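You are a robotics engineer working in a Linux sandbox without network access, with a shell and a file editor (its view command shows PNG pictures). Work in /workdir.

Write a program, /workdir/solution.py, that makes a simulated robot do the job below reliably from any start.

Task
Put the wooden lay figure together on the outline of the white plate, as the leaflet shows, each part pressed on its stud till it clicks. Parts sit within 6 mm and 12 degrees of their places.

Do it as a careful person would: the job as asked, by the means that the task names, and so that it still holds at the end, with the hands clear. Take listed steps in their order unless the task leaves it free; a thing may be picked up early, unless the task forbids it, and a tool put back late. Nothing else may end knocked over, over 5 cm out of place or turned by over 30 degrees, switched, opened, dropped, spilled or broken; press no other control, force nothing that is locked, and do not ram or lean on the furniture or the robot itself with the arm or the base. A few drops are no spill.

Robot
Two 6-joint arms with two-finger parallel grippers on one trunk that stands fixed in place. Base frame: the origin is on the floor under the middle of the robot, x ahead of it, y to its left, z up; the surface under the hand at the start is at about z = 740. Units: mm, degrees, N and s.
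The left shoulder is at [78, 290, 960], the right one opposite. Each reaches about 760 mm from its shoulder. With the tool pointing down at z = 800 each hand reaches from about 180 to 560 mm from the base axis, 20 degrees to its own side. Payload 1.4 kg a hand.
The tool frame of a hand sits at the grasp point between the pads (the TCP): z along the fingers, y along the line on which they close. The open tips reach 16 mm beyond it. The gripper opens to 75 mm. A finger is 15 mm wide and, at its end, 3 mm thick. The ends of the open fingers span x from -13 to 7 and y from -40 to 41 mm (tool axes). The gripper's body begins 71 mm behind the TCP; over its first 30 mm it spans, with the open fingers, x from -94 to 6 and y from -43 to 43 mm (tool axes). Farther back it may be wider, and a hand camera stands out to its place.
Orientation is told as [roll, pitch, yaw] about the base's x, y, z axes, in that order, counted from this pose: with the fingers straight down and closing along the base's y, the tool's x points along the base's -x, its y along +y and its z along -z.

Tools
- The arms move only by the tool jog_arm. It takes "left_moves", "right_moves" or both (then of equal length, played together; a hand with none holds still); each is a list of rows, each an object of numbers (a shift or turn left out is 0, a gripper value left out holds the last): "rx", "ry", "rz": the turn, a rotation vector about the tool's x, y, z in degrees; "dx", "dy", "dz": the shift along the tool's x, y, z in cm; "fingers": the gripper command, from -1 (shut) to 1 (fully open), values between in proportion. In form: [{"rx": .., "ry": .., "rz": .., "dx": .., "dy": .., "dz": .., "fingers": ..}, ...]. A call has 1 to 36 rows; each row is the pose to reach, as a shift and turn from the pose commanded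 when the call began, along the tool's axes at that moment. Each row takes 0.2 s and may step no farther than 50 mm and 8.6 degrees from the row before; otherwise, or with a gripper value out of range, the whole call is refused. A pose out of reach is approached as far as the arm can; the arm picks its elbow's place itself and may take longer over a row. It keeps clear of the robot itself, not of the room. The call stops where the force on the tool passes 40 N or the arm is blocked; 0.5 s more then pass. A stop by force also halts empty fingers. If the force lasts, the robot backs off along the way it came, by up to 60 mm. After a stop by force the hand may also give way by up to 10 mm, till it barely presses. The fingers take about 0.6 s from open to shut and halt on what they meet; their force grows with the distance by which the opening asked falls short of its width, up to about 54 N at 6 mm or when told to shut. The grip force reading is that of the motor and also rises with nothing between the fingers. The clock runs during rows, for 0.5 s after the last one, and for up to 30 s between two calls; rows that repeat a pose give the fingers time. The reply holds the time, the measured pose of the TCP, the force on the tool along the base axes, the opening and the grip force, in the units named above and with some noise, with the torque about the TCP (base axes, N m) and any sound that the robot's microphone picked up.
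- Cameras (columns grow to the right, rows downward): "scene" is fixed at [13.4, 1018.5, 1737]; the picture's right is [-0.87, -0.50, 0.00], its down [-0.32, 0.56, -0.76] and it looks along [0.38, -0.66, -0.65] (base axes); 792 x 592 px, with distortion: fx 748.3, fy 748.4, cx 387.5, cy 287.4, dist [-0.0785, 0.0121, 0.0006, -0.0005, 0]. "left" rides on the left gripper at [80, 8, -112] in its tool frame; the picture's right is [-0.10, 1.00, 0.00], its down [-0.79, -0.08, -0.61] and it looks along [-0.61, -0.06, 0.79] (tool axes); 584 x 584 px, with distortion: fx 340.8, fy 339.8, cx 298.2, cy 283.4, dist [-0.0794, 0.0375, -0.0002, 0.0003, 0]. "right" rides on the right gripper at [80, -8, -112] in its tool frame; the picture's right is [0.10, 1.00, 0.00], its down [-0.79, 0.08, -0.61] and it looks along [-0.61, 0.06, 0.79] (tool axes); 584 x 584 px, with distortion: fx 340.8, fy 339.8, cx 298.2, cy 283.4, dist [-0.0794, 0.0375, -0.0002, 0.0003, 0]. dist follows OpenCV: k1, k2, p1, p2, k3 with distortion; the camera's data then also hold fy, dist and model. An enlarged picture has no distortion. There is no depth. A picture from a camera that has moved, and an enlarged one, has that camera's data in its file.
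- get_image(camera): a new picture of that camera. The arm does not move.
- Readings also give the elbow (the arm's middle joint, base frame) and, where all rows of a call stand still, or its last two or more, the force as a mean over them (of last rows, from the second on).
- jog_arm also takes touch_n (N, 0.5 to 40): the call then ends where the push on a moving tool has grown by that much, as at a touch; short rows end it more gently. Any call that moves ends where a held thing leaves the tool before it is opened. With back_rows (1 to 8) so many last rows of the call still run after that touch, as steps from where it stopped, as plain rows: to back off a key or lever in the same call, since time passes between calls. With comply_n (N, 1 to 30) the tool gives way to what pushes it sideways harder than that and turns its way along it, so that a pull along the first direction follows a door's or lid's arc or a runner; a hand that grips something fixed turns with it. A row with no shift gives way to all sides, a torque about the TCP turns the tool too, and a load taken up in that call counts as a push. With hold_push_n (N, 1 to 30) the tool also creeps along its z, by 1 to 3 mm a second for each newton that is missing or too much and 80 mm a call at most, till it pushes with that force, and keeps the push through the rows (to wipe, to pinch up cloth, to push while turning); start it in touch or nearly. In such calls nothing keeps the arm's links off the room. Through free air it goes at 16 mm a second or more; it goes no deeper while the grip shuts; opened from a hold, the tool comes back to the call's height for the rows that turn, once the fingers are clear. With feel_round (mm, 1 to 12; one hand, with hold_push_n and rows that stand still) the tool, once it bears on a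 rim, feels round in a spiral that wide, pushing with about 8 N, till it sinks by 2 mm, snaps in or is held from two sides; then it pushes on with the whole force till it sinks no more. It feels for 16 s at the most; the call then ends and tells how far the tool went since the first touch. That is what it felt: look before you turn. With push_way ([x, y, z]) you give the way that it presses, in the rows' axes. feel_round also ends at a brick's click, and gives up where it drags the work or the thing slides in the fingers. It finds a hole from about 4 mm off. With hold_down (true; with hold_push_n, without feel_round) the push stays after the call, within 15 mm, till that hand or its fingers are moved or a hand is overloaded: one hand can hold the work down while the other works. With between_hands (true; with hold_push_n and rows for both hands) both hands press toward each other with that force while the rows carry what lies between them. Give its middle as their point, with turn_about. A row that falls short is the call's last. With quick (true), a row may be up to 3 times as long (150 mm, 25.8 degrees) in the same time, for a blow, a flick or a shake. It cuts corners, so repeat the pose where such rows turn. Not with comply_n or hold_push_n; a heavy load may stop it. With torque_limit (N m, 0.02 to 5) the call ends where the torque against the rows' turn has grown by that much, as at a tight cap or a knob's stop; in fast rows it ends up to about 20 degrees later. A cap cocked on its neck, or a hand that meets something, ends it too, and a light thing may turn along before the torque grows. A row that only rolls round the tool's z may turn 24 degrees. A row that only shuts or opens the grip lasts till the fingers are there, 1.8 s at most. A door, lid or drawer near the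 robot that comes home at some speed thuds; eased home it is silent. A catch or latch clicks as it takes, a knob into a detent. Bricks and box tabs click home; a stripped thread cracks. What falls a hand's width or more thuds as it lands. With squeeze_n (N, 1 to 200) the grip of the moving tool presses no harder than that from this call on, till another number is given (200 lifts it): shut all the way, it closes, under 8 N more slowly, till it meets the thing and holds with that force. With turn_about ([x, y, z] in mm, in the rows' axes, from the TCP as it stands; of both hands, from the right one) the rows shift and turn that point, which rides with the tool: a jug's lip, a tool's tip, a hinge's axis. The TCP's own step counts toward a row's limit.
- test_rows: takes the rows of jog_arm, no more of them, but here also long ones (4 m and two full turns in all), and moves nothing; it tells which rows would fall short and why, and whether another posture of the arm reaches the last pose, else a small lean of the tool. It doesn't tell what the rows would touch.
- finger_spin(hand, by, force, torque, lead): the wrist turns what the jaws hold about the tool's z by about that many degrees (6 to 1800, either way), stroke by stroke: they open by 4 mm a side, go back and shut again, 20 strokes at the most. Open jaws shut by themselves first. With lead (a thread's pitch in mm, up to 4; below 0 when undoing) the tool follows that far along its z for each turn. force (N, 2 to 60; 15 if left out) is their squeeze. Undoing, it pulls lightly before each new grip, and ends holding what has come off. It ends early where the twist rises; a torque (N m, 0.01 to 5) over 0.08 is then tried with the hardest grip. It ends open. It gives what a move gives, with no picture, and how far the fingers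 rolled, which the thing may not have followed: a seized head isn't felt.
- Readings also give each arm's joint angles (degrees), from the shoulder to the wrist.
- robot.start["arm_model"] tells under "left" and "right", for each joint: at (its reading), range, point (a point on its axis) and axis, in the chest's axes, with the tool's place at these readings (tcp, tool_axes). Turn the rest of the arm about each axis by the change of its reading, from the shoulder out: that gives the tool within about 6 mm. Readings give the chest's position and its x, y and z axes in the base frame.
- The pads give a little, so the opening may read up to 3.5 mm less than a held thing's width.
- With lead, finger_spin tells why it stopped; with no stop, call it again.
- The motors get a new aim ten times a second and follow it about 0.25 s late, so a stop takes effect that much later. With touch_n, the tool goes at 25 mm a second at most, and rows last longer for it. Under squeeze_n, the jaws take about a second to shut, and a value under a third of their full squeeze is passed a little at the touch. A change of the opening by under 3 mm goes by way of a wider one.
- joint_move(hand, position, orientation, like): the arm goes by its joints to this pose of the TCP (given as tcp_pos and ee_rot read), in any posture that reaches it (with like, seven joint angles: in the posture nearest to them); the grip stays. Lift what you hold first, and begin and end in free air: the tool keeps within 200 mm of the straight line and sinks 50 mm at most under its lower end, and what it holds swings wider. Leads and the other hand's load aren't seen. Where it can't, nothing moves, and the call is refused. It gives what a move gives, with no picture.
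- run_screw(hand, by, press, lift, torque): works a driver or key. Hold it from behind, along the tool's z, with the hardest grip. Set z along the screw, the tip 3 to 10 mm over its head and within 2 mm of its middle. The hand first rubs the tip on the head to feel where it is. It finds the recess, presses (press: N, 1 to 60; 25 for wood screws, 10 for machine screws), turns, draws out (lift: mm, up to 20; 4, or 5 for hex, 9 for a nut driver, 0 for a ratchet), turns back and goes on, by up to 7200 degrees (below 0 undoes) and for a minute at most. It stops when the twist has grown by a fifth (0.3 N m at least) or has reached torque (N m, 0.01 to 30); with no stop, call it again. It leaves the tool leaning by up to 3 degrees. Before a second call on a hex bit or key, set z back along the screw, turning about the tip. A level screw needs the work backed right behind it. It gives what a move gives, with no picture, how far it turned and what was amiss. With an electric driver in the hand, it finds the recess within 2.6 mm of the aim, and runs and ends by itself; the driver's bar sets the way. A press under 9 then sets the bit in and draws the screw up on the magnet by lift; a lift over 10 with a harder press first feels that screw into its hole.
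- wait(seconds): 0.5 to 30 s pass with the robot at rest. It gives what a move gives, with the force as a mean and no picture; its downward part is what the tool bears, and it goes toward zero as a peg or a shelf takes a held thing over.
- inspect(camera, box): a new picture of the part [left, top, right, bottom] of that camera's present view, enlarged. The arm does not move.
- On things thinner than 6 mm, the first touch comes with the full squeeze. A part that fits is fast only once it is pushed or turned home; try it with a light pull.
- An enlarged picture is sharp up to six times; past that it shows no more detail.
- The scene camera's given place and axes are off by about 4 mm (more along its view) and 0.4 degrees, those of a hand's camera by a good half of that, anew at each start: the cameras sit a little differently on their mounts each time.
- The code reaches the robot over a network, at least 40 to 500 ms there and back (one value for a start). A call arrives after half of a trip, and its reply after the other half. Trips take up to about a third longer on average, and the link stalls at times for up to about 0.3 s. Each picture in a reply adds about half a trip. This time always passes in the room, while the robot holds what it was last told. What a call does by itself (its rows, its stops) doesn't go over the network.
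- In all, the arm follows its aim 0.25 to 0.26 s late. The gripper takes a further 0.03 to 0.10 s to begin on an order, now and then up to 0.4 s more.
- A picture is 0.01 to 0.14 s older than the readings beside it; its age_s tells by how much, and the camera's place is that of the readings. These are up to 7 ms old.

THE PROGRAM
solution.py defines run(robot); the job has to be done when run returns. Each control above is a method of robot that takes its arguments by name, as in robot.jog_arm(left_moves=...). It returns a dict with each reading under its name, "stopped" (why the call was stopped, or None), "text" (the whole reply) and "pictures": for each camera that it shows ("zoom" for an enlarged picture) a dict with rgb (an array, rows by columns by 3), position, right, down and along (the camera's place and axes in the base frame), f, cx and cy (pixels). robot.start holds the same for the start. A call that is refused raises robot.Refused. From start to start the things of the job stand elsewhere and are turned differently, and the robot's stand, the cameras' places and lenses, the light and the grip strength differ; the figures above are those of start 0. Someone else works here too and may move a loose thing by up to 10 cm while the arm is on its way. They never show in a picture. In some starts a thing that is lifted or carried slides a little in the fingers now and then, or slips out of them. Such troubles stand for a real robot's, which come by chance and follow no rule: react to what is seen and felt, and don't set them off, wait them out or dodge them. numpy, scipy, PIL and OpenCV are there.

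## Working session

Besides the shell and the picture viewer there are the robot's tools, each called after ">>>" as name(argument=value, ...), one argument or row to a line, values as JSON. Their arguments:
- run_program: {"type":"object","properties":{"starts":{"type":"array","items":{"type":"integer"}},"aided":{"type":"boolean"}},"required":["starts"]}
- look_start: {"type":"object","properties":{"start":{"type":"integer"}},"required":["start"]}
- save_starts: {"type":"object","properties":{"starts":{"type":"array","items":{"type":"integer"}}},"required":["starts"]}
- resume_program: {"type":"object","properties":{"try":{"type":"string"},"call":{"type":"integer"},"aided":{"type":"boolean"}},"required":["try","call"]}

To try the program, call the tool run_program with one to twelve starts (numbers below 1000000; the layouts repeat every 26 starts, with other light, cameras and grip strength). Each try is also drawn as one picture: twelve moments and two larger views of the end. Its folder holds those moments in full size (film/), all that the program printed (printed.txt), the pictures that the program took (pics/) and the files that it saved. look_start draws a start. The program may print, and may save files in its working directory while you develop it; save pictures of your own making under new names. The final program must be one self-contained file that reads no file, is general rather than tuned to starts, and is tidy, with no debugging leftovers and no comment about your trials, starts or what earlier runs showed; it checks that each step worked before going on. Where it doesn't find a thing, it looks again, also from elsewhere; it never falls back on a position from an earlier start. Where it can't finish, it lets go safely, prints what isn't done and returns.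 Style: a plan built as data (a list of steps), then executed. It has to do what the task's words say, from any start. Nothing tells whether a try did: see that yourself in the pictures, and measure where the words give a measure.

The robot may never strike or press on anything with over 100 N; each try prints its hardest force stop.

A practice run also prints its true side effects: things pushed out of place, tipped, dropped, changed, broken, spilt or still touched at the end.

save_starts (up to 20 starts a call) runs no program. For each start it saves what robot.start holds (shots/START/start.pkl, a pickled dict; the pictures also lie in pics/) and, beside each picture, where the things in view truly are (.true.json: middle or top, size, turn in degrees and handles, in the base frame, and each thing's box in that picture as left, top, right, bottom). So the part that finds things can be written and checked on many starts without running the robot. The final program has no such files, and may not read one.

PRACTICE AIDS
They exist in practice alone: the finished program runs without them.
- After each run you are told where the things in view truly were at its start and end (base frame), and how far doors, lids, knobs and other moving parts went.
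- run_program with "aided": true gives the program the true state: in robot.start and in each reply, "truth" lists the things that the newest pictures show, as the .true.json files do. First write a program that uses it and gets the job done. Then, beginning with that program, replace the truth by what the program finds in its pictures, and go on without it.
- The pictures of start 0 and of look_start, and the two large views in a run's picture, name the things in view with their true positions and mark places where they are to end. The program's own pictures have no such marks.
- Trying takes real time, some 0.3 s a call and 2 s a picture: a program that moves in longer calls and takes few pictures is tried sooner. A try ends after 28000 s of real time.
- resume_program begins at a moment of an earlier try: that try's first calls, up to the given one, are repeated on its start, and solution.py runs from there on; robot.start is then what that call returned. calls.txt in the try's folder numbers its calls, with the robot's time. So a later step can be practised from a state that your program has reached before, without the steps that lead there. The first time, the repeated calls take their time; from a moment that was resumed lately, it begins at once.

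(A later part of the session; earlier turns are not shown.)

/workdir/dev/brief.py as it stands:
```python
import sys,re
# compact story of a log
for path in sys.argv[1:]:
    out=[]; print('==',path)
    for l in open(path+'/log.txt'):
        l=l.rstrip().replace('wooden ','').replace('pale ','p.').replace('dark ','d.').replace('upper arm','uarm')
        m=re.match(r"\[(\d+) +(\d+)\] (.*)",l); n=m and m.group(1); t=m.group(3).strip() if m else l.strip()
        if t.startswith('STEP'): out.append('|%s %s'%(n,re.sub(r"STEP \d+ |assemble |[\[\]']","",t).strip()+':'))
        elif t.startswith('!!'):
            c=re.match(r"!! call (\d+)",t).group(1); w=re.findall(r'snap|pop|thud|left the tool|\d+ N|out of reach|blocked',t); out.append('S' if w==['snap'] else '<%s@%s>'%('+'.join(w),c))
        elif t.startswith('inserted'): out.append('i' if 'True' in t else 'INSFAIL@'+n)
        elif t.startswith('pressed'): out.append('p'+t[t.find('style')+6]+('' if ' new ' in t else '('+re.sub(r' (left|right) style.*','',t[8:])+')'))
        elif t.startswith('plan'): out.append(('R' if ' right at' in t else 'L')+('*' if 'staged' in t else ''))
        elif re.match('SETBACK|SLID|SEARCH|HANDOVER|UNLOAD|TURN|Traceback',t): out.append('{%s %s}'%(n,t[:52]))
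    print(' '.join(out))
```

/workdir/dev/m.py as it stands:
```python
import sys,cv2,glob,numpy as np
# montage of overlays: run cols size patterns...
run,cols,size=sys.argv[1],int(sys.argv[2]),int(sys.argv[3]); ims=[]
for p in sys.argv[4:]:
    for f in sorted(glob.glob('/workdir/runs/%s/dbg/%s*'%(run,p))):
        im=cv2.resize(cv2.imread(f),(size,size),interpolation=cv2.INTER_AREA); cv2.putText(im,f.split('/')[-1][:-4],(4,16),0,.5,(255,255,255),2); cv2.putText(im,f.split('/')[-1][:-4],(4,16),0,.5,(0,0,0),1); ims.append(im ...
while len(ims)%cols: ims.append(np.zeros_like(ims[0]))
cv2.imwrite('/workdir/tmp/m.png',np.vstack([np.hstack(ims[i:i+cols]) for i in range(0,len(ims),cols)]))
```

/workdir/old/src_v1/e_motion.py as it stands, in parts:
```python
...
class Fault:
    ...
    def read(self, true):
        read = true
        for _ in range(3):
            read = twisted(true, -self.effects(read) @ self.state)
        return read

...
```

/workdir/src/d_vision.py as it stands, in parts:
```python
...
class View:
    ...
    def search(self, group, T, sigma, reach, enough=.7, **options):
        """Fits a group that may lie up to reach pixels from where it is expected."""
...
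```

```bash
cd /workdir; python dev/brief.py runs/027_start{5,6,7,9,10} | sed 's/twist_test.*//'; for s in 0 1 2 3 4 5 6 7 10; do grep -m1 "figure:" runs/027_start$s/log.txt >/dev/null; awk '/twist_test/{exit} /figure:/{l=$0; getline m; if (m !~ /^\[/) l=l m} END{print l}' runs/027_start$s/log.txt; done
```

```text
== runs/027_start5
|0 look_round: |66 clear_the_way: R* L* L* <thud@108> {108 SEARCH d.thigh [429. 405. 749.]} <left the tool@109> {113 SETBACK the d.thigh slipped out of the fingers} L* L* L* L* <left the tool@162> {162 SEARCH p.hand [ 426. -207.  749.]} {167 SETBACK the p.hand slipped out of the fingers} L* R* |196 pull_plate: |210 pelvis: R* L i S p1 |258 waist: R i S p1 |294 chest: L* L i <snap+pop@339> p1 S p0(waist) |352 neck: L i S p0 |382 head: L i S p1 |415 d.thigh: L i S p0 |443 p.thigh: L* L i S p1 |494 d.shin: R i S p1 |523 p.shin: L* L S i |558 d.foot: R {561 SEARCH d.foot [ 426. -426.  749.]} R i S p0 |595 p.foot: L* R i S p0 |641 d.uarm: L i S p0 |674 p.uarm: L i S p0 |704 d.forearm: R* L i S p0 |756 p.forearm: L i S p1 |790 d.hand: L i S p1 |819 p.hand: R i S p1 |851 red bag: R* R i S p1 |894 straighten: |902 
== runs/027_start6
|0 look_round: |61 clear_the_way: R* R* R* R* {110 HANDOVER p.foot} R* {135 SEARCH p.hand [448.  44. 758.]} R* L* L* |181 pull_plate: |196 pelvis: R* R i S p0 |240 waist: R i S p1 |269 chest: L* R i <pop@313> S p1 S p1(waist) |329 neck: L i S p1 |363 head: L i S p1 |393 d.thigh: R i S p0 |421 p.thigh: L i S p0 |459 d.shin: R i S p1 |487 p.shin: R i S p1 |514 d.foot: R i S p1 |546 p.foot: L* R i S p1 |589 d.uarm: L i S p0 |628 p.uarm: L i S p1 |662 d.forearm: R* R* R i S p1 |710 p.forearm: L i S p0 |743 d.hand: R i S p1 |774 p.hand: R i S p0 |803 red bag: R* R i S p0 |844 straighten: |852 
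== runs/027_start7
|0 look_round: |65 clear_the_way: L* R* L* |109 pull_plate: |123 pelvis: R i S p0 |154 waist: R i S p0 |183 chest: L* L i <snap+pop@223> p0 S p0(waist) |238 neck: L i S p1 |270 head: L* L i S p1 |317 d.thigh: R i S p1 |344 p.thigh: L i S p0 |378 d.shin: R i S p0 |410 p.shin: R i S p0 |440 d.foot: R i S p1 |468 p.foot: L* R i S p0 |512 d.uarm: L i S p0 |550 p.uarm: L i S p1 |578 d.forearm: R i S p0 |610 p.forearm: L i S p0 |642 d.hand: L <out of reach@643> <out of reach@645> <out of reach@646> <out of reach@647> <out of reach@648> <out of reach@650> <out of reach@652> <out of reach@655> <out of reach@656> {657 SETBACK the left arm was stopped on its way} R i S p1 |693 p.hand: L i S p1 |724 red bag: R i S p1 |756 straighten: |764 
== runs/027_start9
|0 look_round: {60 SEARCH p.foot [577.  44. 758.]} {190 SETBACK the p.foot is not to be found} {251 SEARCH p.foot [577.  44. 758.]} {380 SETBACK the p.foot is not to be found} {440 SEARCH p.foot [577.  44. 758.]} {572 SETBACK the p.foot is not to be found} {632 SEARCH p.foot [577.  44. 758.]} {764 SETBACK the p.foot is not to be found}
== runs/027_start10
|0 look_round: |67 clear_the_way: R* R* L* L* |124 pull_plate: |139 pelvis: R i S p0 |174 waist: {182 SEARCH waist [ 710. -329.  755.]} {186 SLID waist [ 692. -359.  755.] to [ 702. -343.  751.} R* L i S p1 |238 chest: L i <snap+pop@268> p1 S p1(waist) |284 neck: L* L i S p1 |330 head: L <snap+pop@355> i p1(waist) p1(chest) p1(waist) <pop@398> p1(chest) S p1(waist) S p1(neck) |422 d.thigh: R i S p0 |459 p.thigh: L* R i S p0 |514 d.shin: R i S p1 |551 p.shin: R S i |576 d.foot: R i S p1 |612 p.foot: L* R i S p1 |660 d.uarm: R* L {676 SEARCH d.uarm [391. -13. 764.]} L i S p1 |712 p.uarm: L i S p0 |744 d.forearm: R i S p1 |781 p.forearm: R i S p0 |808 d.hand: R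 i S p0 |837 p.hand: L S i |868 red bag: R i S p0 |896 straighten: |904 
[1642 2790]  figure: unseen {'wooden chest', 'dark hand', 'pale hand', 'dark upper arm', 'pale forearm', 'wooden head', 'red bag', 'pale upper arm', 'wooden neck', 'dark forearm'} off [ 0.7 10.7 14.9  7.5  9.  15.  13.4 33.5 28.8 47.3 40.  14.6  6.  26.8  7.  34.9 25.9 32.3]
[2183 3470]  figure: unseen set() off [0.2 1.5 0.4 1.2 1.  1.3 1.6 1.9 1.4 2.2 2.5 1.2 1.1 1.3 1.3 0.1 1.  1.1]
[2833 4639]  figure: unseen set() off [ 0.2  3.5  6.6 11.5 15.   3.8 12.3 12.7 29.5 21.  41.8  9.5  8.5  9.8  7.6  9.   8.8 11.5]
[2658 4664]  figure: unseen set() off [ 0.2  2.5  6.6  9.9  4.6  3.   6.4  6.2 14.2 12.2 20.   9.4  8.5 10.8  8.9  8.7  7.7 10. ]
[1928 3282]  figure: unseen {'dark forearm', 'dark upper arm'} off [ 0.3  4.   7.7  1.7  2.3  0.3  0.3  0.6  0.8  1.3  1.2 17.6  7.1 17.8  8.3 14.7  9.4 10.3]
[2513 4489]  figure: unseen set() off [ 0.2  1.9  2.5  3.9  3.9  2.2  4.9  2.5 11.2  2.3 15.3  3.7  3.7  3.3  3.6  2.4  2.4  1.8]
[2931 4787]  figure: unseen set() off [ 0.2  2.7 13.6 24.1 32.   6.6  7.3 25.6 15.8 39.5 21.  19.4 18.  19.3 16.3 17.3 18.2 24.4]
[1079 2515]  figure: unseen set() off [1.5 1.3 0.7 1.2 2.5 1.6 2.7 0.4 1.7 1.3 2.2 1.  1.1 1.7 1.1 2.8 2.3 3.1]
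[1131 2282]  figure: unseen set() off [0.5 0.7 1.3 2.1 2.5 0.7 0.6 0.9 0.5 0.7 0.4 1.7 1.6 2.2 2.8 2.4 2.3 3.1]
```

```bash
cd /workdir; python - <<'E'
import re
for s in (0,1,2,3,4,5,6,7,10):
    t=open(f'runs/027_start{s}/log.txt').read(); t=t[:t.find('twist_test')]
    for m in re.findall(r'\[(\d+) +\d+\]  figure: (unseen .*? off \[.*?\])',t,re.S): print(s,m[0],' '.join(m[1].split()))
E
grep -h "pressed wooden chest.* new" runs/027_start*/log.txt; grep -h "pressed wooden waist.* new" runs/027_start*/log.txt;  grep -h "pressed wooden neck.* new" runs/027_start*/log.txt
```

```text
0 318 unseen set() off [0.3 0.3 0.5]
0 849 unseen set() off [0.4 0.3 0.5 0.5 0.7 0.5 0.7 1.5 0.9 0.8 0.7 0.3 0.9 0.5 0.8 0.7 0.7 1. ]
1 242 unseen set() off [0.3 0.4 1.8]
1 882 unseen set() off [0.5 0.6 0.3 0.7 0.4 0.2 0.6 0.3 0.5 0.2 0.5 0.7 0.8 1.1 1.2 1.3 0.7 0.8]
2 298 unseen set() off [0.1 0.2 0.5]
2 1616 unseen set() off [0.2 0.2 0.5 0.2 0.6 0.4 0.4 1.6 0.4 2. 0.4 0.3 0.3 1. 0.3 1.6 0.4 0.5]
3 353 unseen set() off [0.1 0.3 0.9]
3 826 unseen set() off [0.3 0.3 0.3 0.9 1.5 1. 0.5 1.5 0.8 1.1 0.4 0.9 0.8 1.2 0.7 1.7]
3 911 unseen set() off [0.5 0.3 0.4 0.7 1.6 0.9 0.6 0.8 1.3 0.2 0.9 0.9 0.7 1.6 0.5 1.8 0.7 0.7]
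4 889 unseen set() off [0.5 0.4 0.6 0.3 0.4 0.4 0.4 0.5 0.5 0.4 0.3 0.5 0.4 0.7 0.2 1. 0.3 0.4]
5 352 unseen set() off [0.4 0.9 1.7]
5 902 unseen set() off [0.4 0.9 1.5 0.7 0.5 0.3 0.4 0.2 0.7 0.3 1.4 1.3 1.2 0.9 1. 0.8 0.9 1. ]
6 329 unseen set() off [0.2 0.3 0.2]
6 852 unseen set() off [0.4 0.3 0.3 0.4 0.5 0.5 0.5 0.9 0.6 0.3 0.1 0.3 0.5 0.4 0.2 1.1 0.1 0.4]
7 238 unseen set() off [0.2 0.7 0.2]
7 764 unseen set() off [0.5 0.6 0.3 0.4 0.3 1. 1. 1.7 0.5 1.8 0.4 0.5 0.5 1.1 0.3 1.2 0.3 0.8]
10 284 unseen set() off [0.2 0.4 0.3]
10 422 unseen set() off [0.3 0.4 0.3 0.1 0.3]
10 904 unseen set() off [0.5 0.4 0.3 0.2 0.4 0.4 0.7 0.7 0.4 0.8 0.4 0.2 0.3 1.3 0.4 1.5 0.5 0.4]
[299  610]  pressed wooden chest left style 0 new limit 16 heard snap+pop open 1 steps ['0.8 6.5/4.9/3.2']
[230  459]  pressed wooden chest right style 1 new limit 16 heard snap+pop open 1 steps ['1.3 7.6/5.6/3.6']
[270  620]  pressed wooden chest left style 1 new limit 16 heard snap+pop open 1 steps ['0.3 6.5/4.4/5.6']
[283  659]  pressed wooden chest left style 1 new limit 16 heard pop+snap open 1 steps ['0.2 7.4/4.9/6.8']
[341  798]  pressed wooden chest left style 1 new limit 16 heard snap+pop open 1 steps ['0.4 6.6/6.0/1.8']
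[341  799]  pressed wooden chest left style 1 new limit 16 heard snap+pop open 1 steps ['0.8 5.8/3.5/3.2']
[317  698]  pressed wooden chest right style 1 new limit 16 heard pop+snap open 1 steps ['0.5 7.9/4.9/5.0']
[225  596]  pressed wooden chest left style 0 new limit 16 heard snap+pop open 1 steps ['1.1 6.8/3.9/5.3']
[178  363]  pressed wooden waist right style 0 new limit 16 heard snap open 0 steps ['0.2 4.6/2.5/2.2', '2.0/1.1/2.7']
[238  539]  pressed wooden waist left style 1 new limit 16 heard snap open 0 steps ['0.4 6.5/3.9/2.6']
[228  494]  pressed wooden waist left style 1 new limit 16 heard snap open 0 steps ['0.4 6.9/4.4/4.7']
[288  629]  pressed wooden waist left style 0 new limit 16 heard snap open 0 steps ['0.6 6.8/5.4/3.8', '2.0/0.7/4.9']
[251  530]  pressed wooden waist right style 0 new limit 16 heard snap open 0 steps ['0.9 7.6/6.9/5.4']
[294  689]  pressed wooden waist left style 1 new limit 16 heard snap open 0 steps ['0.7 6.7/5.1/5.6']
[269  564]  pressed wooden waist right style 1 new limit 16 heard snap open 0 steps ['0.2 6.2/4.3/2.4']
[183  477]  pressed wooden waist right style 0 new limit 16 heard snap open 0 steps ['0.9 6.8/5.7/2.0', '2.0/1.3/7.2']
[346  732]  pressed wooden neck left style 0 new limit 16 heard snap open 0 steps ['0.9 5.3/4.0/3.2', '2.0/1.1/4.7']
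[284  563]  pressed wooden neck left style 1 new limit 16 heard snap open 0 steps ['1.0 5.5/2.5/5.9']
[330  793]  pressed wooden neck left style 1 new limit 16 heard snap open 0 steps ['0.5 6.6/4.0/7.9']
[330  759]  pressed wooden neck left style 0 new limit 16 heard snap open 0 steps ['0.1 7.7/6.2/7.0']
[396  909]  pressed wooden neck left style 0 new limit 16 heard snap open 0 steps ['0.1 6.2/5.2/4.6', '2.0/0.8/4.8']
[333  764]  pressed wooden neck left style 1 new limit 16 heard snap open 0 steps ['0.0 5.6/4.3/6.2']
[382  876]  pressed wooden neck left style 0 new limit 16 heard snap open 0 steps ['-0.1 6.8/5.4/4.1']
[363  801]  pressed wooden neck left style 1 new limit 16 heard snap open 0 steps ['0.1 7.5/5.7/4.0']
[270  765]  pressed wooden neck left style 1 new limit 16 heard snap open 0 steps ['0.6 7.1/4.0/4.7']
```

```bash
cd /workdir; python - <<'E'
import re,glob,collections
st=collections.defaultdict(collections.Counter)
for f in glob.glob('runs/027_start*/log.txt'):
    for l in open(f):
        m=re.search(r'pressed (\w+) (.*?) (left|right) style (\d) (new|again) limit (\d+) heard (\S+) open',l)
        if m:
            k=m[2] if m[2] in('waist','chest','neck','pelvis','head') else 'limb'
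            h='+'.join(sorted(m[7].split('+')))
            st[(m[5],k,m[4])][h]+=1
for k in sorted(st): print(k,dict(st[k]))
E
cat src/e_motion.py
```

```text
('again', 'chest', '0') {'-': 67, 'pop+snap': 7, 'snap': 39, 'pop': 8, 'pop+pop+snap': 1}
('again', 'chest', '1') {'pop': 16, '-': 65, 'snap': 38, 'pop+snap': 8}
('again', 'head', '0') {'-': 26, 'pop+snap': 1, 'snap': 1, 'pop': 1}
('again', 'head', '1') {'-': 27}
('again', 'limb', '0') {'snap': 15, '-': 93, 'pop': 2}
('again', 'limb', '1') {'snap': 19, '-': 95, 'pop': 2, 'pop+pop': 1}
('again', 'neck', '0') {'-': 48, 'snap': 6}
('again', 'neck', '1') {'-': 36, 'snap': 3, 'pop': 2, 'pop+snap': 1}
('again', 'pelvis', '0') {'-': 31, 'snap': 14}
('again', 'pelvis', '1') {'-': 42, 'snap': 22}
('again', 'waist', '0') {'snap': 58, '-': 27, 'pop+snap': 9, 'pop': 55, 'pop+snap+snap': 1}
('again', 'waist', '1') {'snap': 87, '-': 90, 'pop+snap': 1, 'snap+snap': 1}
('new', 'chest', '0') {'pop+snap': 2}
('new', 'chest', '1') {'pop+snap': 6}
('new', 'head', '0') {'snap': 1}
('new', 'head', '1') {'snap': 7}
('new', 'limb', '0') {'snap': 58}
('new', 'limb', '1') {'snap': 55}
('new', 'neck', '0') {'snap': 4}
('new', 'neck', '1') {'snap': 5}
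('new', 'pelvis', '0') {'snap': 3}
('new', 'pelvis', '1') {'snap': 6}
('new', 'waist', '0') {'snap': 4}
('new', 'waist', '1') {'snap': 4}


# ------------------------------------------------------------------------------------------ moving the arms

WORK_POINT = np.array([480., 0, 800])
TABLE_TOP, BOARD_TOP, PLATE_TOP = 740.0, 749.0, 758.0

# How far an arm's readings may be off: joint offsets, sag under weight, the mounting of the base and of the
# camera, and the play in the joints.
FAULT_SPREAD = np.array([1.2, 1, 1.2, 3, 1.2, 1.5] + [.2] * 6 + [1, 1, 1, 8, 8, 6] + [.3, .3, .3, 1.5, 1.5, 1.5] + [.1] * 6)
FAULT_SLOTS, PLATE_SLOTS = {"left": slice(0, 30), "right": slice(30, 60)}, slice(60, 63)

FINEST = 4.5  # pixels to the mm that a picture is enlarged to at most
RUN_UP = [(0, 8), (5, 10), (5, 10), (2.5, 7), (0, 5), (0, 3.5), (0, 2), (0, 1), (0, .4), (0, 0)]  # aside and up, row by row


def steps(start, end, pace):
    """Poses up to the end that lie one row apart."""
    distance, angle = gap(start, end)
    n = int(max(distance / pace, angle / 8)) + 1
    return [blend(start, end, (i + 1) / n) for i in range(n)]


def level_pose(x, y, z, angle):
    return pose(turn(np.multiply.outer(angle, Z)), np.stack(np.broadcast_arrays(x, y, z), -1))


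def joint_axes(hand, q):
    """A point on each joint's axis, and the axis."""
    s = SIDE[hand]
    R = turn(-s * q[0] * Z)
    points, axes = [np.array([60., 300 * s, 960])], [-s * Z]
    p = points[0] + 20 * R[:, 0]
    for angle, length in ((q[1], UPPER_ARM), (q[2] - ELBOW_OFFSET, FOREARM), (q[3] + ELBOW_OFFSET, WRIST_LINK)):
        points.append(p), axes.append(R[:, 1])
        R = R @ turn(angle * Y)
        p = p + length * R[:, 2]
    return np.array(points + [p, p]), np.array(axes + [-s * R[:, 0], -s * R @ turn(-s * (q[4] - 90) * X)[:, 2]])


def twists(points, axes, at):
    """Turn and shift of the point at, for one degree about each axis."""
    return np.c_[axes, np.radians(np.cross(axes, at - points))].T


def twisted(T, twist):
    return pose(turn(twist[:3]) @ T[:3, :3], T[:3, 3] + twist[3:])


def twist_between(A, B):
    return np.r_[turn_of(B[:3, :3] @ A[:3, :3].T), B[:3, 3] - A[:3, 3]]


class Belief:
    """A Kalman filter for the faults of both arms' readings and for where the plate lies."""

    def __init__(self):
        self.state, self.spread = np.zeros(63), np.diag(np.r_[FAULT_SPREAD, FAULT_SPREAD, 0, 0, 0] ** 2)
        self.state[[9, 10, 39, 40]] = .55  # the elbow and the wrist sag

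    @property
    def plate(self):
        x, y, angle = self.state[PLATE_SLOTS]
        return level_pose(x, y, PLATE_TOP, angle)

    def place_plate(self, T, doubt=0.):
        self.state[PLATE_SLOTS] = *T[:2, 3], heading(T)
        self.spread[PLATE_SLOTS, PLATE_SLOTS] += np.diag([doubt, doubt, doubt / 3]) ** 2

    def learn(self, H, miss, noise):
        gain = self.spread @ H.T @ inv(H @ self.spread @ H.T + noise)
        self.state += gain @ miss
        self.spread = self.spread - gain @ H @ self.spread
        self.spread = (self.spread + self.spread.T) / 2


class Arm:
    """One arm, moved in true poses as far as its fault is known."""

    def __init__(self, robot, hand, belief, sounds):
        self.robot, self.hand, self.belief, self.sounds, self.slots = robot, hand, belief, sounds, FAULT_SLOTS[hand]
        usual = pose(DOWN, WORK_POINT + [0, 150 * SIDE[hand], 0])
        self.usual = twists(*joint_axes(hand, joints_for(hand, usual)[0]), usual[:3, 3])
        self.usual[:3] = 0
        self.joints = np.zeros(6)
        self.take(robot.start)
        picture = robot.start["pictures"][hand]
        self.mount = self.camera = inv(self.read) @ camera_pose(picture)  # as it is given, and as it is found
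        self.lens = picture["f"], np.array([picture["cx"], picture["cy"]]), picture["rgb"].shape[1]

    def effects(self, read):
        """How each entry of the fault turns and shifts the tool."""
        points, axes = joint_axes(self.hand, joints_for(self.hand, read)[0])
        tcp = read[:3, 3]
        joints = twists(points, axes, tcp)
        load = (np.cross(tcp - 110 * read[:3, 2] - points, -Z) * axes).sum(1) / 100
        base = np.c_[twists(WORK_POINT, np.eye(3), tcp), np.eye(6)[:, 3:]]
        return np.c_[joints - self.usual, joints * load, base, np.kron(np.eye(2), read[:3, :3]), joints]

    @property
    def tool(self):
        return twisted(self.read, self.effects(self.read) @ self.belief.state[self.slots])

    def reading_for(self, true):
        read = true
        for _ in range(3):
            read = twisted(true, -self.effects(read) @ self.belief.state[self.slots])
        return read

    def slack(self, T):
        """How far true poses are from the arm's limits, in degrees of a joint or their like."""
        fault = self.belief.state[self.slots]
        base = shifted(turned_about(WORK_POINT, turn(fault[12:15])), fault[15:18] - self.usual[3:] @ fault[:6])
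        T = inv(base) @ T
        q, stretch = joints_for(self.hand, T)
        joints = np.minimum(q - fault[:6] - JOINT_RANGE[:, 0], JOINT_RANGE[:, 1] - q + fault[:6]).min(-1)
        return np.min([joints, .7 * (FULL_STRETCH - stretch), .5 * off_trunk(self.hand, T)], axis=0)

    def sight_plate(self, fit):
        """Learns from the plate's pose as it shows from the tool's believed pose; the fit's pivot is the TCP."""
        tool, plate = self.tool, self.belief.plate
        H = np.zeros((6, 63))
        H[:, self.slots] = self.effects(self.read)
        H[:, PLATE_SLOTS] = -np.c_[np.eye(6)[:, 3:5], twists(plate[:3, 3], Z[None], tool[:3, 3])]
        noise = 9 * fit.spread + np.diag([.01, .01, .01, .03, .03, .03]) ** 2
        self.belief.learn(H, twist_between(tool, plate @ inv(fit.T) @ tool), noise)

    def take(self, reply):
        self.reply, self.read, self.width = reply, read_tool(reply, self.hand), reply[self.hand + "_width"]
        self.force = np.array(reply[self.hand + "_wrist_force"])
        self.listen(reply)
        joints, belief = joints_for(self.hand, self.read)[0], self.belief
        kept, renewed = np.ones(63), np.zeros(63)
        kept[self.slots][24:] = np.exp(-np.abs(joints - self.joints) / 1.5)
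        renewed[self.slots] = FAULT_SPREAD ** 2 * (1 - kept[self.slots] ** 2)
        belief.state *= kept
        belief.spread = belief.spread * np.outer(kept, kept) + np.diag(renewed)
        self.joints = joints
        return reply

    def listen(self, reply):
        for line in reply["text"].splitlines():
            if line.startswith("heard"):
                self.sounds += re.findall(r"snap|pop|thud", line)

    @staticmethod
    def rows(start, path):
        values = [np.r_[turn_of(step[:3, :3]), step[:3, 3] / 10].round(4) for step in inv(start) @ np.array(path)]
        return [dict(zip(("rx", "ry", "rz", "dx", "dy", "dz"), row.tolist())) for row in values]

    def jog(self, path, opening=None, after=0, **options):
        """Runs through read poses that lie one row apart, the fingers moving after so many; tells whether it came through.

        Where the arm falls short, its command is taken back to where it has got to.
        """
        for first in range(0, len(path), 36):
            rows = self.rows(path[first - 1] if first else self.read, path[first:first + 36])
            for row in rows[max(after - first, 0):] if opening is not None else ():
                row["fingers"] = float(np.clip(opening / FULL_OPENING * 2 - 1, -1, 1))
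            reply = self.take(self.robot.jog_arm(**{self.hand + "_moves": rows}, **options))
            if reply["stopped"]:
                return False
            last = path[first:first + 36][-1]
            if "out of reach" in reply["text"] and (gap(last, self.read)[0] > 12 or gap(last, self.read)[1] > 6):
                self.take(self.robot.jog_arm(**{self.hand + "_moves": self.rows(last, steps(last, self.read, 40)[:36])}))
                return False
        return True

    def line(self, *targets, pace=35., **options):
        """Moves straight through true poses, at most pace mm to a row."""
        path = [self.read]
        for target in targets:
            path += steps(path[-1], self.reading_for(target), pace)
        return self.jog(path[1:], **options)

    def nudge(self, by, pace=20., **options):
        return self.jog(steps(self.read, shifted(self.read, by), pace), **options)

    def settle(self, target, within, point=(0, 0, 0), tries=4):
        """Comes down on a pose in free air till a point of the tool is close enough to its place there.

        Every try ends with the same slow run-up, so that the joints' friction leaves the same error each time.
        """
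        aside = SIDE[self.hand] * unit(np.cross(self.read[:3, 3] - [60, 300 * SIDE[self.hand], 0], Z))
        for left in range(tries, -1, -1):
            miss, skew = apply(target, point) - apply(self.tool, point), turn_of(target[:3, :3] @ self.tool[:3, :3].T)
            if norm(miss[:2]) < within and abs(miss[2]) < max(1.5 * within, 1.2) and norm(skew) < 1.3:
                return True
            goal = turned_about(apply(self.read, point), turn(.8 * skew * (norm(skew) > .8))) @ self.read
            run_up = [shifted(goal, miss * (.9 if norm(miss) > 2 else .7) + out * aside + up * Z) for out, up in RUN_UP]
            if not left or not self.jog(steps(self.read, run_up[0], 30) + run_up[1:]):
                return False

    def grip(self, opening, **options):
        return self.jog([self.read] * 2, opening, **options)

    def swing(self, start, end):
        """True poses from start to end with all joints turning evenly."""
        a, b = joints_for(self.hand, start)[0], joints_for(self.hand, end)[0]
        fine = [tool_for(self.hand, a + (b - a) * i / 12) for i in range(13)]
        n = int(12 * (np.array([gap(*pair) for pair in zip(fine, fine[1:])]) / [42, 7.4]).max()) + 1
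        return [tool_for(self.hand, a + (b - a) * i / n) for i in range(1, n)] + [end]

    def viewpoint(self, target, distance, facing=None, row=125):
        """A pose in reach from which the target shows above the fingers, as steeply as may be."""
        f, centre, _ = self.lens
        ray = self.camera[:3, :3] @ unit([0, (row - centre[1]) / f, 1])
        bearing = np.degrees(np.arctan2(target[1] - 300 * SIDE[self.hand], target[0] - 60))
        facing = bearing if facing is None else facing
        yaw, lean = (a.ravel() for a in np.meshgrid(facing + np.arange(-60, 61, 10), np.arange(-10, 61, 5)))
        R = turn(np.outer(yaw, Z)) @ turn(np.outer(-lean, Y)) @ DOWN
        poses = pose(R, target - R @ (distance * ray + self.camera[:3, 3]))
        low = apply(poses, gripper_points(FULL_OPENING))[..., 2].min(-1) < PLATE_TOP + 45
        cost = np.abs(lean + 5) + .5 * np.abs(yaw - facing) + 5 * (14 - self.slack(poses)).clip(0) + 999 * low
        return poses[cost.argmin()]

    def look(self, box=None):
        box = (0, 0, self.lens[2], self.lens[2]) if box is None else box
        reply = self.robot.inspect(camera=self.hand, box=[int(b) for b in box])
        self.listen(reply)
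        picture = reply["pictures"]["zoom"]
        self.read = camera_pose(picture) @ inv(self.mount)
        view = View(picture, self.tool @ self.camera)
        view.blind = [(gripper_shape(round(self.width)), inv(self.camera))]
        return view

    def look_at(self, points, margin=12):
        """An enlarged picture that takes in the points."""
        f, centre, size = self.lens
        local = apply(inv(self.tool @ self.camera), points)
        rays = local[:, :2] / np.maximum(local[:, 2:], 20)
        pixels = rays * (1 - .06 * (rays ** 2).sum(1, keepdims=True).clip(0, 2)) * f + centre
        least = max(size / 12, size / 2 * f / max(local[:, 2].mean(), 100) / FINEST)
        half = np.clip(np.ptp(pixels, axis=0).max() / 2 + margin, least, size / 2)
        middle = np.clip((pixels.min(0) + pixels.max(0)) / 2, half, size - half)
        return self.look([*(middle - half), *(middle + half)])

    def find_fingers(self):
        """Corrects the camera's place on the gripper by where the fingertips show."""
        size, tips = self.lens[2], finger_tips(self.width)
        view = self.look(np.array([.24, .22, .78, .76]) * size)
        view.T, view.blind = self.mount, []
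        starts = [pose(p=depth * unit(FINGER_TIP * Z - self.mount[:3, 3])) for depth in (0, -4, 4)]
        fits = [view.fit([(tips, HERE)], T, (.2, .2, .2, 3, 3, 3), (20, 16, 12, 8, 6, 4, 3, 2, 2), prior=HERE) for T in starts]
        fit = max(fits, key=lambda f: f.share)
        if fit.share > .65:
            self.camera = inv(fit.T) @ self.mount
        return fit.share > .65
```

```bash
cd /workdir; awk '/STEP 10 /{p=1} p{print} /^\[56[0-9] /{if(p)exit}' runs/027_start2/log.txt | cut -c1-170 | head -90
```

```text
[419  922] STEP 10 assemble ['dark shin']
[419  923]  plan dark shin right at [ 263. -277.  748.] tilt 0 tip [32.3  0.   5.5] lean -30 w 19.3 open 35.3 cost 1.5 slack 20 direct
[422  928]    refit dark shin 0.79/389 [-0.5  0.3 -0.1 -1.4  0.2  2.4]
[425  932]    grip 0.0 -> 16.6 [-0.3  0.2  2. ]
[427  935]    load True 0.75/283 [-2.4  0.3 -1.  -0.4  0.4  0.2]
[427  935]    seating [ 2.1  0.   2.  27.1]
[427  935]  insert dark shin right slack 16
[427  935]    seating [ 2.1  0.   2.  27.1]
[429  942]    load True 0.70/284 [ 1.2 -0.6  0.1 -0.   0.2 -0.8]
[429  942]    sight r True 0.77/706 [-0.1  0.  -0.   1.5 -0.5 -0.3]
[429  942]    placed dark thigh True 0.81/120 [ 0.5 -3.3 -0.3] off [3.4 1.1]
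[429  942]    seating [ 2.3  0.   2.  27.1]
[431  946]    load True 0.68/278 [ 1.8  0.4 -0.1  0.   0.3  0.5]
[431  946]    sight r True 0.73/585 [-0.   0.   0.  -0.2  0.1  0.3]
[431  946]      EYE [-0.9  0.6 10.9] turn [ 1.7  0.1 -0.2] F [-1.1 -0.6  1.4] (np.True_, True)
[434  954]    load True 0.68/277 [-0.5 -0.1  0.1  0.  -0.1 -0.1]
[434  954]    sight r True 0.72/608 [-0.1  0.1  0.2 -1.6 -1.2 -0.1]
[434  954]      EYE [-0.6  2.   9.3] turn [-0.6  0.3  0. ] F [-1.4  0.1  0. ] (np.True_, True)
[436  958]    load True 0.67/282 [-1.6 -0.2  0.1 -0.  -0.3 -0.3]
[436  958]    sight r True 0.73/583 [ 0.   0.   0.  -0.4  0.2 -0. ]
[436  958]      EYE [-0.   0.4 10. ] turn [-2.1  0.1  0.1] F [0.  0.4 0.6] (np.True_, True)
[438  962]    load True 0.70/296 [ 1.9  0.2 -0.2 -0.   0.4  0.2]
[438  962]    sight r True 0.72/571 [-0.1  0.   0.  -0.2 -0.6 -0.1]
[438  962]      EYE [-0.4  1.2  9.9] turn [1.1 0.5 0. ] F [-2.2 -1.1  0.3] (np.True_, True)
[440  966]    load True 0.76/296 [-3.   0.2  0.2  0.  -0.7  0.3]
[440  966]    sight r True 0.73/591 [-0.  -0.  -0.   0.1  0.  -0.1]
[440  966]      EYE [ 0.1  0.4 10.7] turn [-2.3  0.2  0.2] F [0.2 0.2 0.4] (np.True_, True)
[442  970]    load True 0.70/291 [ 3.3 -0.3 -0.3 -0.   0.9 -0.3]
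[442  970]    sight r True 0.75/565 [-0.1  0.   0.  -0.5 -0.3 -0. ]
[442  970]      EYE [-0.2  1.1  9.6] turn [ 2.5  0.  -0.2] F [-1.2  0.8  0.6] (np.True_, True)
[445  977]    load True 0.71/285 [-2.1  0.2  0.3 -0.  -0.5  0.2]
[445  977]    sight r True 0.72/567 [-0.  -0.  -0.2  1.1  0.3  0.4]
[445  977]      EYE [0.8 0.3 8. ] turn [-1.3  0.9  0.3] F [-1.1 -0.8  3.1] (np.True_, True)
[446  979]    seating [ 2.4  0.   2.  27.1]
[448  981]    load True 0.71/285 [ 1.9  0.2 -0.1 -0.1  0.4  0.1]
[448  981]    sight r True 0.75/583 [-0.1 -0.  -0.1  0.7 -0.3 -0.6]
[448  981]      EYE [-1.  -1.4 10.9] turn [ 1.7 -0.   0.1] F [ 1.8 -0.6 -0.6] (np.True_, True)
[451  989]    load True 0.69/295 [-0.2 -0.1  0.   0.  -0.1 -0.1]
[451  989]    sight r True 0.71/620 [-0.1  0.1  0.2 -1.8 -0.8  0. ]
[451  989]      EYE [-0.4  2.3 10.4] turn [ 0.1 -0.3 -0.1] F [-2.   1.1  0. ] (np.True_, True)
[453  994]    load True 0.73/295 [-2.6  0.3  0.2 -0.  -0.6  0.5]
[453  994]    sight r True 0.73/596 [ 0.   0.   0.  -0.2  0.2  0.1]
[453  994]      EYE [ 0.1  0.1 10.2] turn [-2.3  0.1  0.1] F [-0.7  0.9  1.6] (np.True_, True)
[455  999]    load True 0.78/295 [-0.5  0.3  0.  -0.  -0.2  0.5]
[455  999]    sight r True 0.74/577 [-0.1  0.   0.  -0.2 -0.5  0.1]
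[455  999]      EYE [ 0.1  0.6 10.1] turn [-1.1  0.6 -0. ] F [-0.5  0.8  0.1] (np.True_, True)
[457 1003]    load True 0.75/285 [ 0.4 -0.  -0.  -0.   0.1 -0. ]
[457 1003]    sight r True 0.80/566 [-0.   0.   0.  -0.2  0.  -0.2]
[457 1003]      EYE [-0.4  0.4 10.1] turn [ 0.2  0.2 -0. ] F [-1.  -0.8 -0.1] (np.True_, True)
[459 1007]    load True 0.76/285 [-0.2  0.2  0.   0.  -0.   0.2]
[459 1007]    sight r True 0.81/518 [ 0.1 -0.1 -0.2  1.5  0.5  0.9]
[459 1007]      EYE [0.3 1.4 8.9] turn [-0.1  1.7  0.1] F [-1.7 -0.4  3.2] (np.True_, True)
[460 1010]    seating [ 2.6  0.   2.  27.1]
[462 1012]    load True 0.77/283 [-0.2  0.1  0.  -0.  -0.1 -0.1]
[462 1012]    sight r True 0.77/604 [-0.1 -0.  -0.   0.4 -0.  -0.9]
[462 1012]      EYE [-0.2 -1.  11.4] turn [-0.4 -0.1  0. ] F [ 0.4 -0.1 -0.6] (np.True_, True)
[464 1016]    load True 0.77/285 [ 0.3  0.   0.  -0.1  0.  -0. ]
[464 1016]    sight r True 0.73/609 [-0.   0.1  0.2 -1.9 -0.8  0.2]
[464 1016]      EYE [-0.6  2.3 10.3] turn [-0.3 -0.1  0.1] F [-0.9 -0.4  0.5] (np.True_, True)
[466 1021]    load True 0.79/286 [-0.3  0.  -0.1  0.  -0.1  0.1]
[466 1021]    sight r True 0.74/590 [-0.   0.   0.  -0.5  0.   0.2]
[466 1021]      EYE [-0.  -0.2 10.2] turn [-0.5 -0.1 -0. ] F [-0.1  0.3  0.9] (np.True_, True)
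[468 1026]    load True 0.78/287 [0.3 0.3 0.1 0.  0.1 0.2]
[468 1026]    sight r True 0.80/544 [ 0.1 -0.1 -0.2  1.5  0.8  0.8]
[468 1026]      EYE [0.7 0.8 8.8] turn [-0.3  1.5  0.1] F [-1.2 -0.9  4.1] (np.True_, True)
[469 1028]    seating [ 2.6  0.   2.  27.1]
[471 1030]    load True 0.81/285 [-0.2 -0.1  0.  -0.  -0.  -0.3]
[471 1031]    sight r True 0.73/642 [-0.  -0.1 -0.1  1.   0.2 -0.6]
[471 1031]      EYE [ 0.3 -1.1 12.1] turn [-0.2 -0.4  0.1] F [ 0.3 -0.2 -0.5] (np.True_, True)
[473 1035]    load True 0.79/285 [0.1 0.1 0.  0.  0.  0.1]
[473 1035]    sight r True 0.74/618 [-0.1  0.1  0.2 -2.2 -0.9  0.1]
[473 1035]      EYE [-0.4  2.5 11.1] turn [-0.4 -0.3  0.1] F [-0.8 -0.6 -0.5] (np.True_, True)
[475 1039]    load True 0.80/284 [-0.   0.1 -0.  -0.  -0.   0.1]
[475 1039]    sight r True 0.74/587 [ 0.   0.   0.  -0.4  0.1  0.3]
[475 1039]      EYE [ 0.5  0.5 10.1] turn [-0.3 -0.2  0. ] F [-0.2  0.   0.1] (np.True_, True)
[477 1044]    load True 0.78/283 [ 0.1 -0.   0.   0.   0.  -0. ]
[477 1044]    sight r True 0.75/581 [-0.   0.   0.   0.  -0.1  0. ]
[477 1044]      EYE [-0.3  0.2  9. ] turn [-0.3 -0.2  0.1] F [-1.1 -0.7  2.3] (np.True_, True)
[479 1049]    load True 0.80/284 [ 0.1  0.5  0.  -0.   0.   0.5]
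[479 1049]    sight r True 0.80/544 [ 0.  -0.1 -0.2  1.4  0.6  0.7]
[479 1049]      EYE [0.7 1.3 8.9] turn [-0.2  1.7  0.2] F [-0.5 -1.4  5.2] (np.True_, True)
[480 1052]    spot cost 2.6 [ 332. -213.  749.]
[482 1056]    load True 0.77/285 [ 2.2  0.3 -0.1 -0.   0.6  0.3]
[484 1060]    grip 27.1 -> 27.4 [-0.4 -0.1  0.7]
[486 1062]    refit dark shin 0.81/391 [-0.4 -0.9 -0.1  1.2 -0.2  1.6]
[486 1062]  inserted dark shin False open 0 of 7
[486 1062]  plan dark shin right at [ 334. -212.  751.] tilt 1 tip [25.6 -0.   3.9] lean 10 w 20.0 open 36.0 cost 0.3 slack 45 direct
[488 1069]    refit dark shin 0.79/411 [ 0.1  0.9  0.1 -0.7 -2.2 -1. ]
[491 1072]    grip 0.0 -> 17.3 [-0.8  0.   1.2]
[493 1074]    load True 0.72/344 [-0.7  0.4  1.5  0.2 -0.7  0. ]
```

```bash
cd /workdir; cat src/d_vision.py; python dev/m.py 027_start2 2 700 0429_placed 0429_load
```

```text
# -------------------------------------------------------------------------------------- fitting to pictures


WARMTH = np.array([1, .45], np.float32)  # weights of red over green and of green over blue


def camera_pose(picture):
    R = np.array([picture["right"], picture["down"], picture["along"]], float).T
    return pose(Rotation.from_matrix(R).as_matrix(), picture["position"])


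@dataclass
class Fit:
    T: np.ndarray
    share: float  # of the contour in sight that lies on an edge of the picture
    seen: float  # length of that contour
    spread: np.ndarray  # covariance of the turn and the shift
    score: float = 0.  # takes in how well the silhouette fits as well


class View:
    """An enlarged (so undistorted) picture and the best known pose of its camera."""

    def __init__(self, picture, T=None):
        self.f, self.centre = picture["f"], np.array([picture["cx"], picture["cy"]])
        self.rgb = np.ascontiguousarray(picture["rgb"])
        self.size = np.array(self.rgb.shape[1::-1])
        self.T = camera_pose(picture) if T is None else T
        self.blind = []  # shapes and poses, in the camera's frame, that block the view
        self.tone = np.log(self.rgb.astype(np.float32) + 12)
        self.smoothed = {}

    def image(self, blur):
        if blur not in self.smoothed:
            self.smoothed[blur] = cv2.GaussianBlur(np.sqrt(self.rgb.astype(np.float32) + 4), (0, 0), blur)
        return self.smoothed[blur]

    def pixels(self, local):
        return local[..., :2] / np.maximum(local[..., 2:], 1) * self.f + self.centre

    def project(self, points):
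        return self.pixels(apply(inv(self.T), points))

    def inside(self, pixels, border=3):
        return ((pixels > border) & (pixels < self.size - 1 - border)).all(-1)

    def on_level(self, pixels, z):
        rays = np.concatenate([(pixels - self.centre) / self.f, np.ones_like(pixels[..., :1])], -1) @ self.T[:3, :3].T
        return self.T[:3, 3] + rays * (z - self.T[2, 3]) / np.minimum(rays[..., 2:], -1e-3)

    def shade(self):
        return self.tone[..., 1]

    def warmth(self):
        return -np.diff(cv2.GaussianBlur(self.tone, (0, 0), .8), axis=2) @ WARMTH

    def painted(self, pieces):
        """The pixels that convex pieces cover."""
        mask = np.zeros(self.rgb.shape[:2], np.uint8)
        for piece in pieces:
            local = apply(inv(self.T), piece)
            ahead, behind = local[local[:, 2] >= 25], local[local[:, 2] < 25]
            if len(ahead):
                cuts = ahead[:, None] + (behind - ahead[:, None]) * (25 - ahead[:, None, 2:]) / (behind - ahead[:, None])[..., 2:]
                pixels = self.pixels(np.vstack([ahead, cuts.reshape(-1, 3)]))
                cv2.fillConvexPoly(mask, cv2.convexHull(pixels.round().astype(np.int32)), 1)
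        return mask > 0

    def blocked(self):
        return self.painted([piece for shape, at in self.blind for piece in shape.pieces(self.T @ at, 2.5)])

    def outline(self, group, T, others=()):
        """What the camera sees of a group of placed shapes at the pose T, in the group's frame."""
        to_camera = inv(self.T) @ T
        eye = inv(to_camera)[:3, 3]
        blockers = [(s, inv(to_camera) @ at, 1.2) for s, at in self.blind] + [(s, inv(T) @ at, .6) for s, at in others]
        found = []
        for shape, at in group:
            middle = apply(to_camera @ at, shape.middle)
            if shape is not PLATE and not self.inside(self.pixels(middle), -self.f * shape.radius / max(middle[2], 1)):
                continue
            contour = shape.contour(apply(inv(at), eye)).moved(at)
            local = apply(to_camera, contour.points)
            contour = contour[self.inside(self.pixels(local)) & (local[:, 2] > 30) & (local[:, 2] < 4000)]
            for other, where, grow in blockers + [(s, w, .6) for s, w in group if s is not shape]:
                back = inv(where)
                contour = contour[~other.hides(apply(back, contour.points), apply(back, eye), grow)]
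            found.append(contour)
        return Contour.joined(found) if found else Contour(np.zeros((0, 3)), np.zeros((0, 3)), np.zeros(0), np.zeros(0))

    def profiles(self, contour, T, reach):
        """Edge strength across each contour point, out to reach pixels to both sides."""
        to_camera = inv(self.T) @ T
        local = apply(to_camera, contour.points)
        normals = unit((contour.normals @ to_camera[:3, :3].T)[:, :2])
        step = .5 if reach <= 4 else 1. if reach <= 12 else 2.
        offsets = np.arange(-reach - 3 * step, reach + 3.1 * step, step)
        places = self.pixels(local)[:, None] + offsets[:, None] * normals[:, None]
        values = cv2.remap(self.image(max(.8, .8 * step)), places.astype(np.float32), None, cv2.INTER_LINEAR,
                           borderMode=cv2.BORDER_REPLICATE)
        slope = values[:, 4:-2] - values[:, 2:-4]
        strength = np.sqrt((slope ** 2).sum(2))
        kinds = contour.kinds[:, None]
        if reach > 4:
            warmer_inside = slope[..., 2] - slope[..., 0]
            strength = np.where(kinds == RIM, (2 * warmer_inside).clip(0) + .4 * strength, strength)
        grey = values.sum(2)
        line = (grey[:, :-6] + grey[:, 6:] - 2 * grey[:, 3:-3]).clip(0) * .3
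        strength = np.where(kinds == LINE, line if reach <= 12 else slope.sum(2).clip(0) * .6, strength)
        return local, normals, offsets[3:-3], strength

    def edges(self, contour, T, reach):
        """For each contour point: the way to the likeliest edge in pixels, and that edge's strength."""
        local, normals, offsets, strength = self.profiles(contour, T, reach)
        peaks = np.zeros_like(strength)
        peaks[:, 1:-1] = strength[:, 1:-1] * (strength[:, 1:-1] >= np.maximum(strength[:, :-2], strength[:, 2:]))
        k = (np.sqrt(peaks) * np.exp(-.5 * (offsets / reach) ** 2)).argmax(1).clip(1, len(offsets) - 2)
        rows = np.arange(len(k))
        a, b, c = strength[rows, k - 1], strength[rows, k], strength[rows, k + 1]
        way = offsets[k] + (offsets[1] - offsets[0]) * np.clip(.5 * (a - c) / np.minimum(a - 2 * b + c, -1e-6), -.5, .5)
        return local, normals, way, peaks[rows, k]

    def fit(self, group, T, sigma, reaches=(10, 6, 4, 3, 2), pivot=None, others=(), prior=None):
        """Refines the pose of a group.  sigma: how far it may turn and shift from the prior about the pivot."""
        prior = T if prior is None else prior
        pivot = group[0][0].middle if pivot is None else pivot
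        stiffness = np.diag(1 / np.square(np.broadcast_to(sigma, 6).astype(float)))
        contour = drawn = None
        for reach in reaches:
            if contour is None or gap(drawn, T)[0] > 1.5 or gap(drawn, T)[1] > 2:
                contour, drawn = self.outline(group, T, others), T
            used = contour if reach <= 4 else contour[contour.kinds != CREASE]
            if len(used.points) < 12:
                return Fit(T, 0, 0, inv(stiffness))
            local, normals, way, strength = self.edges(used, T, reach)
            push = np.c_[normals, -(normals * local[:, :2]).sum(1) / local[:, 2]] * (self.f / local[:, 2:])
            push = push @ self.T[:3, :3].T
            centre = apply(T, pivot)
            J = np.c_[np.radians(np.cross(apply(T, used.points) - centre, push)), push]
            strayed = np.r_[turn_of(T[:3, :3] @ prior[:3, :3].T), centre - apply(prior, pivot)]
            trust = (strength > .1) * used.lengths * np.where(used.kinds == CREASE, .6, 1) / max(1, reach / 3) ** 2
            change = np.zeros(6)
            for softness in (.6, .4, .25, .25, .25):
                weights = trust / (1 + ((way - J @ change) / (softness * reach)) ** 2)
                information = J.T @ (J * weights[:, None]) + stiffness
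                change = np.linalg.solve(information, J.T @ (weights * way) - stiffness @ strayed)
            T = shifted(turned_about(centre, turn(change[:3])), change[3:]) @ T
        good = (np.abs(way - J @ change) < .8) * np.minimum(strength / .5, 1)
        return Fit(T, good @ used.lengths / used.lengths.sum(), used.lengths.sum(), inv(information))

    def slides(self, group, T, reach, others=(), count=3):
        """Poses that shift and roll the group's image, by up to reach pixels, onto the picture's edges."""
        contour = self.outline(group, T, others)
        contour = contour[contour.kinds != CREASE]
        contour = contour[::len(contour.points) // 400 + 1]
        if len(contour.points) < 12:
            return [T]
        cell = max(2, round(reach / 16))
        small = cv2.resize(self.image(.6 * cell), None, fx=1 / cell, fy=1 / cell, interpolation=cv2.INTER_AREA)
        n = int(reach / cell) + 1
        slopes = np.stack([cv2.Sobel(small, cv2.CV_32F, *d, scale=.25) for d in ((1, 0), (0, 1))], -1)
        cues = np.stack([2 * (slopes[:, :, 2] - slopes[:, :, 0]), slopes.sum(2)])
        cues = np.pad(cues / (norm(cues, axis=-1, keepdims=True) + .5), ((0, 0), (n, n), (n, n), (0, 0)))
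        windows = np.lib.stride_tricks.sliding_window_view(cues, (2 * n + 1, 2 * n + 1), (1, 2))
        to_camera = inv(self.T) @ T
        middle = apply(to_camera, contour.points).mean(0)
        tries = []
        for roll in (0, -3, 3) if reach > 25 else (0,):
            for scale in (1, .95, 1.05) if reach > 25 else (1,):
                moved = shifted(pose(turn(roll * unit(middle))), (scale - 1) * middle) @ to_camera
                pixels = self.pixels(apply(moved, contour.points))
                k = self.inside(pixels, cell)
                normals = unit((contour.normals[k] @ moved[:3, :3].T)[:, :2]).astype(np.float32)
                column, row = (pixels[k] / cell).astype(int).T
                agree = np.einsum("nkij,nk->nij", windows[(contour.kinds[k] != RIM) * 1, row, column], normals)
                either = contour.kinds[k] == BORDER
                agree[either] = np.abs(agree[either])
                score = (agree.clip(0) ** 2).sum(0)
                for _ in range(count):
                    i, j = np.unravel_index(score.argmax(), score.shape)
                    tries.append((score[i, j], np.array([j - n, i - n]) * cell, moved))
                    score[max(i - 3, 0):i + 4, max(j - 3, 0):j + 4] = 0
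        best = []
        for _, shift, moved in sorted(tries, key=lambda t: -t[0]):
            if all(norm(shift - other) > 3 * cell for other, _ in best):
                aim = np.r_[middle[:2] / middle[2] + shift / self.f, 1]
                best.append((shift, self.T @ pose(turn_between(unit(middle), unit(aim))) @ moved))
        return [T for _, T in best[:count]]

    def search(self, group, T, sigma, reach, enough=.7, **options):
        """Fits a group that may lie up to reach pixels from where it is expected."""
        best = None
        for start in self.slides(group, T, reach, options.get("others", ())):
            fit = self.fit(group, start, sigma, (16, 12, 8, 6, 4, 3, 2), prior=T, **options)
            if best is None or fit.share > best.share:
                best = fit
            if best.share > enough:
                break
        return best
```

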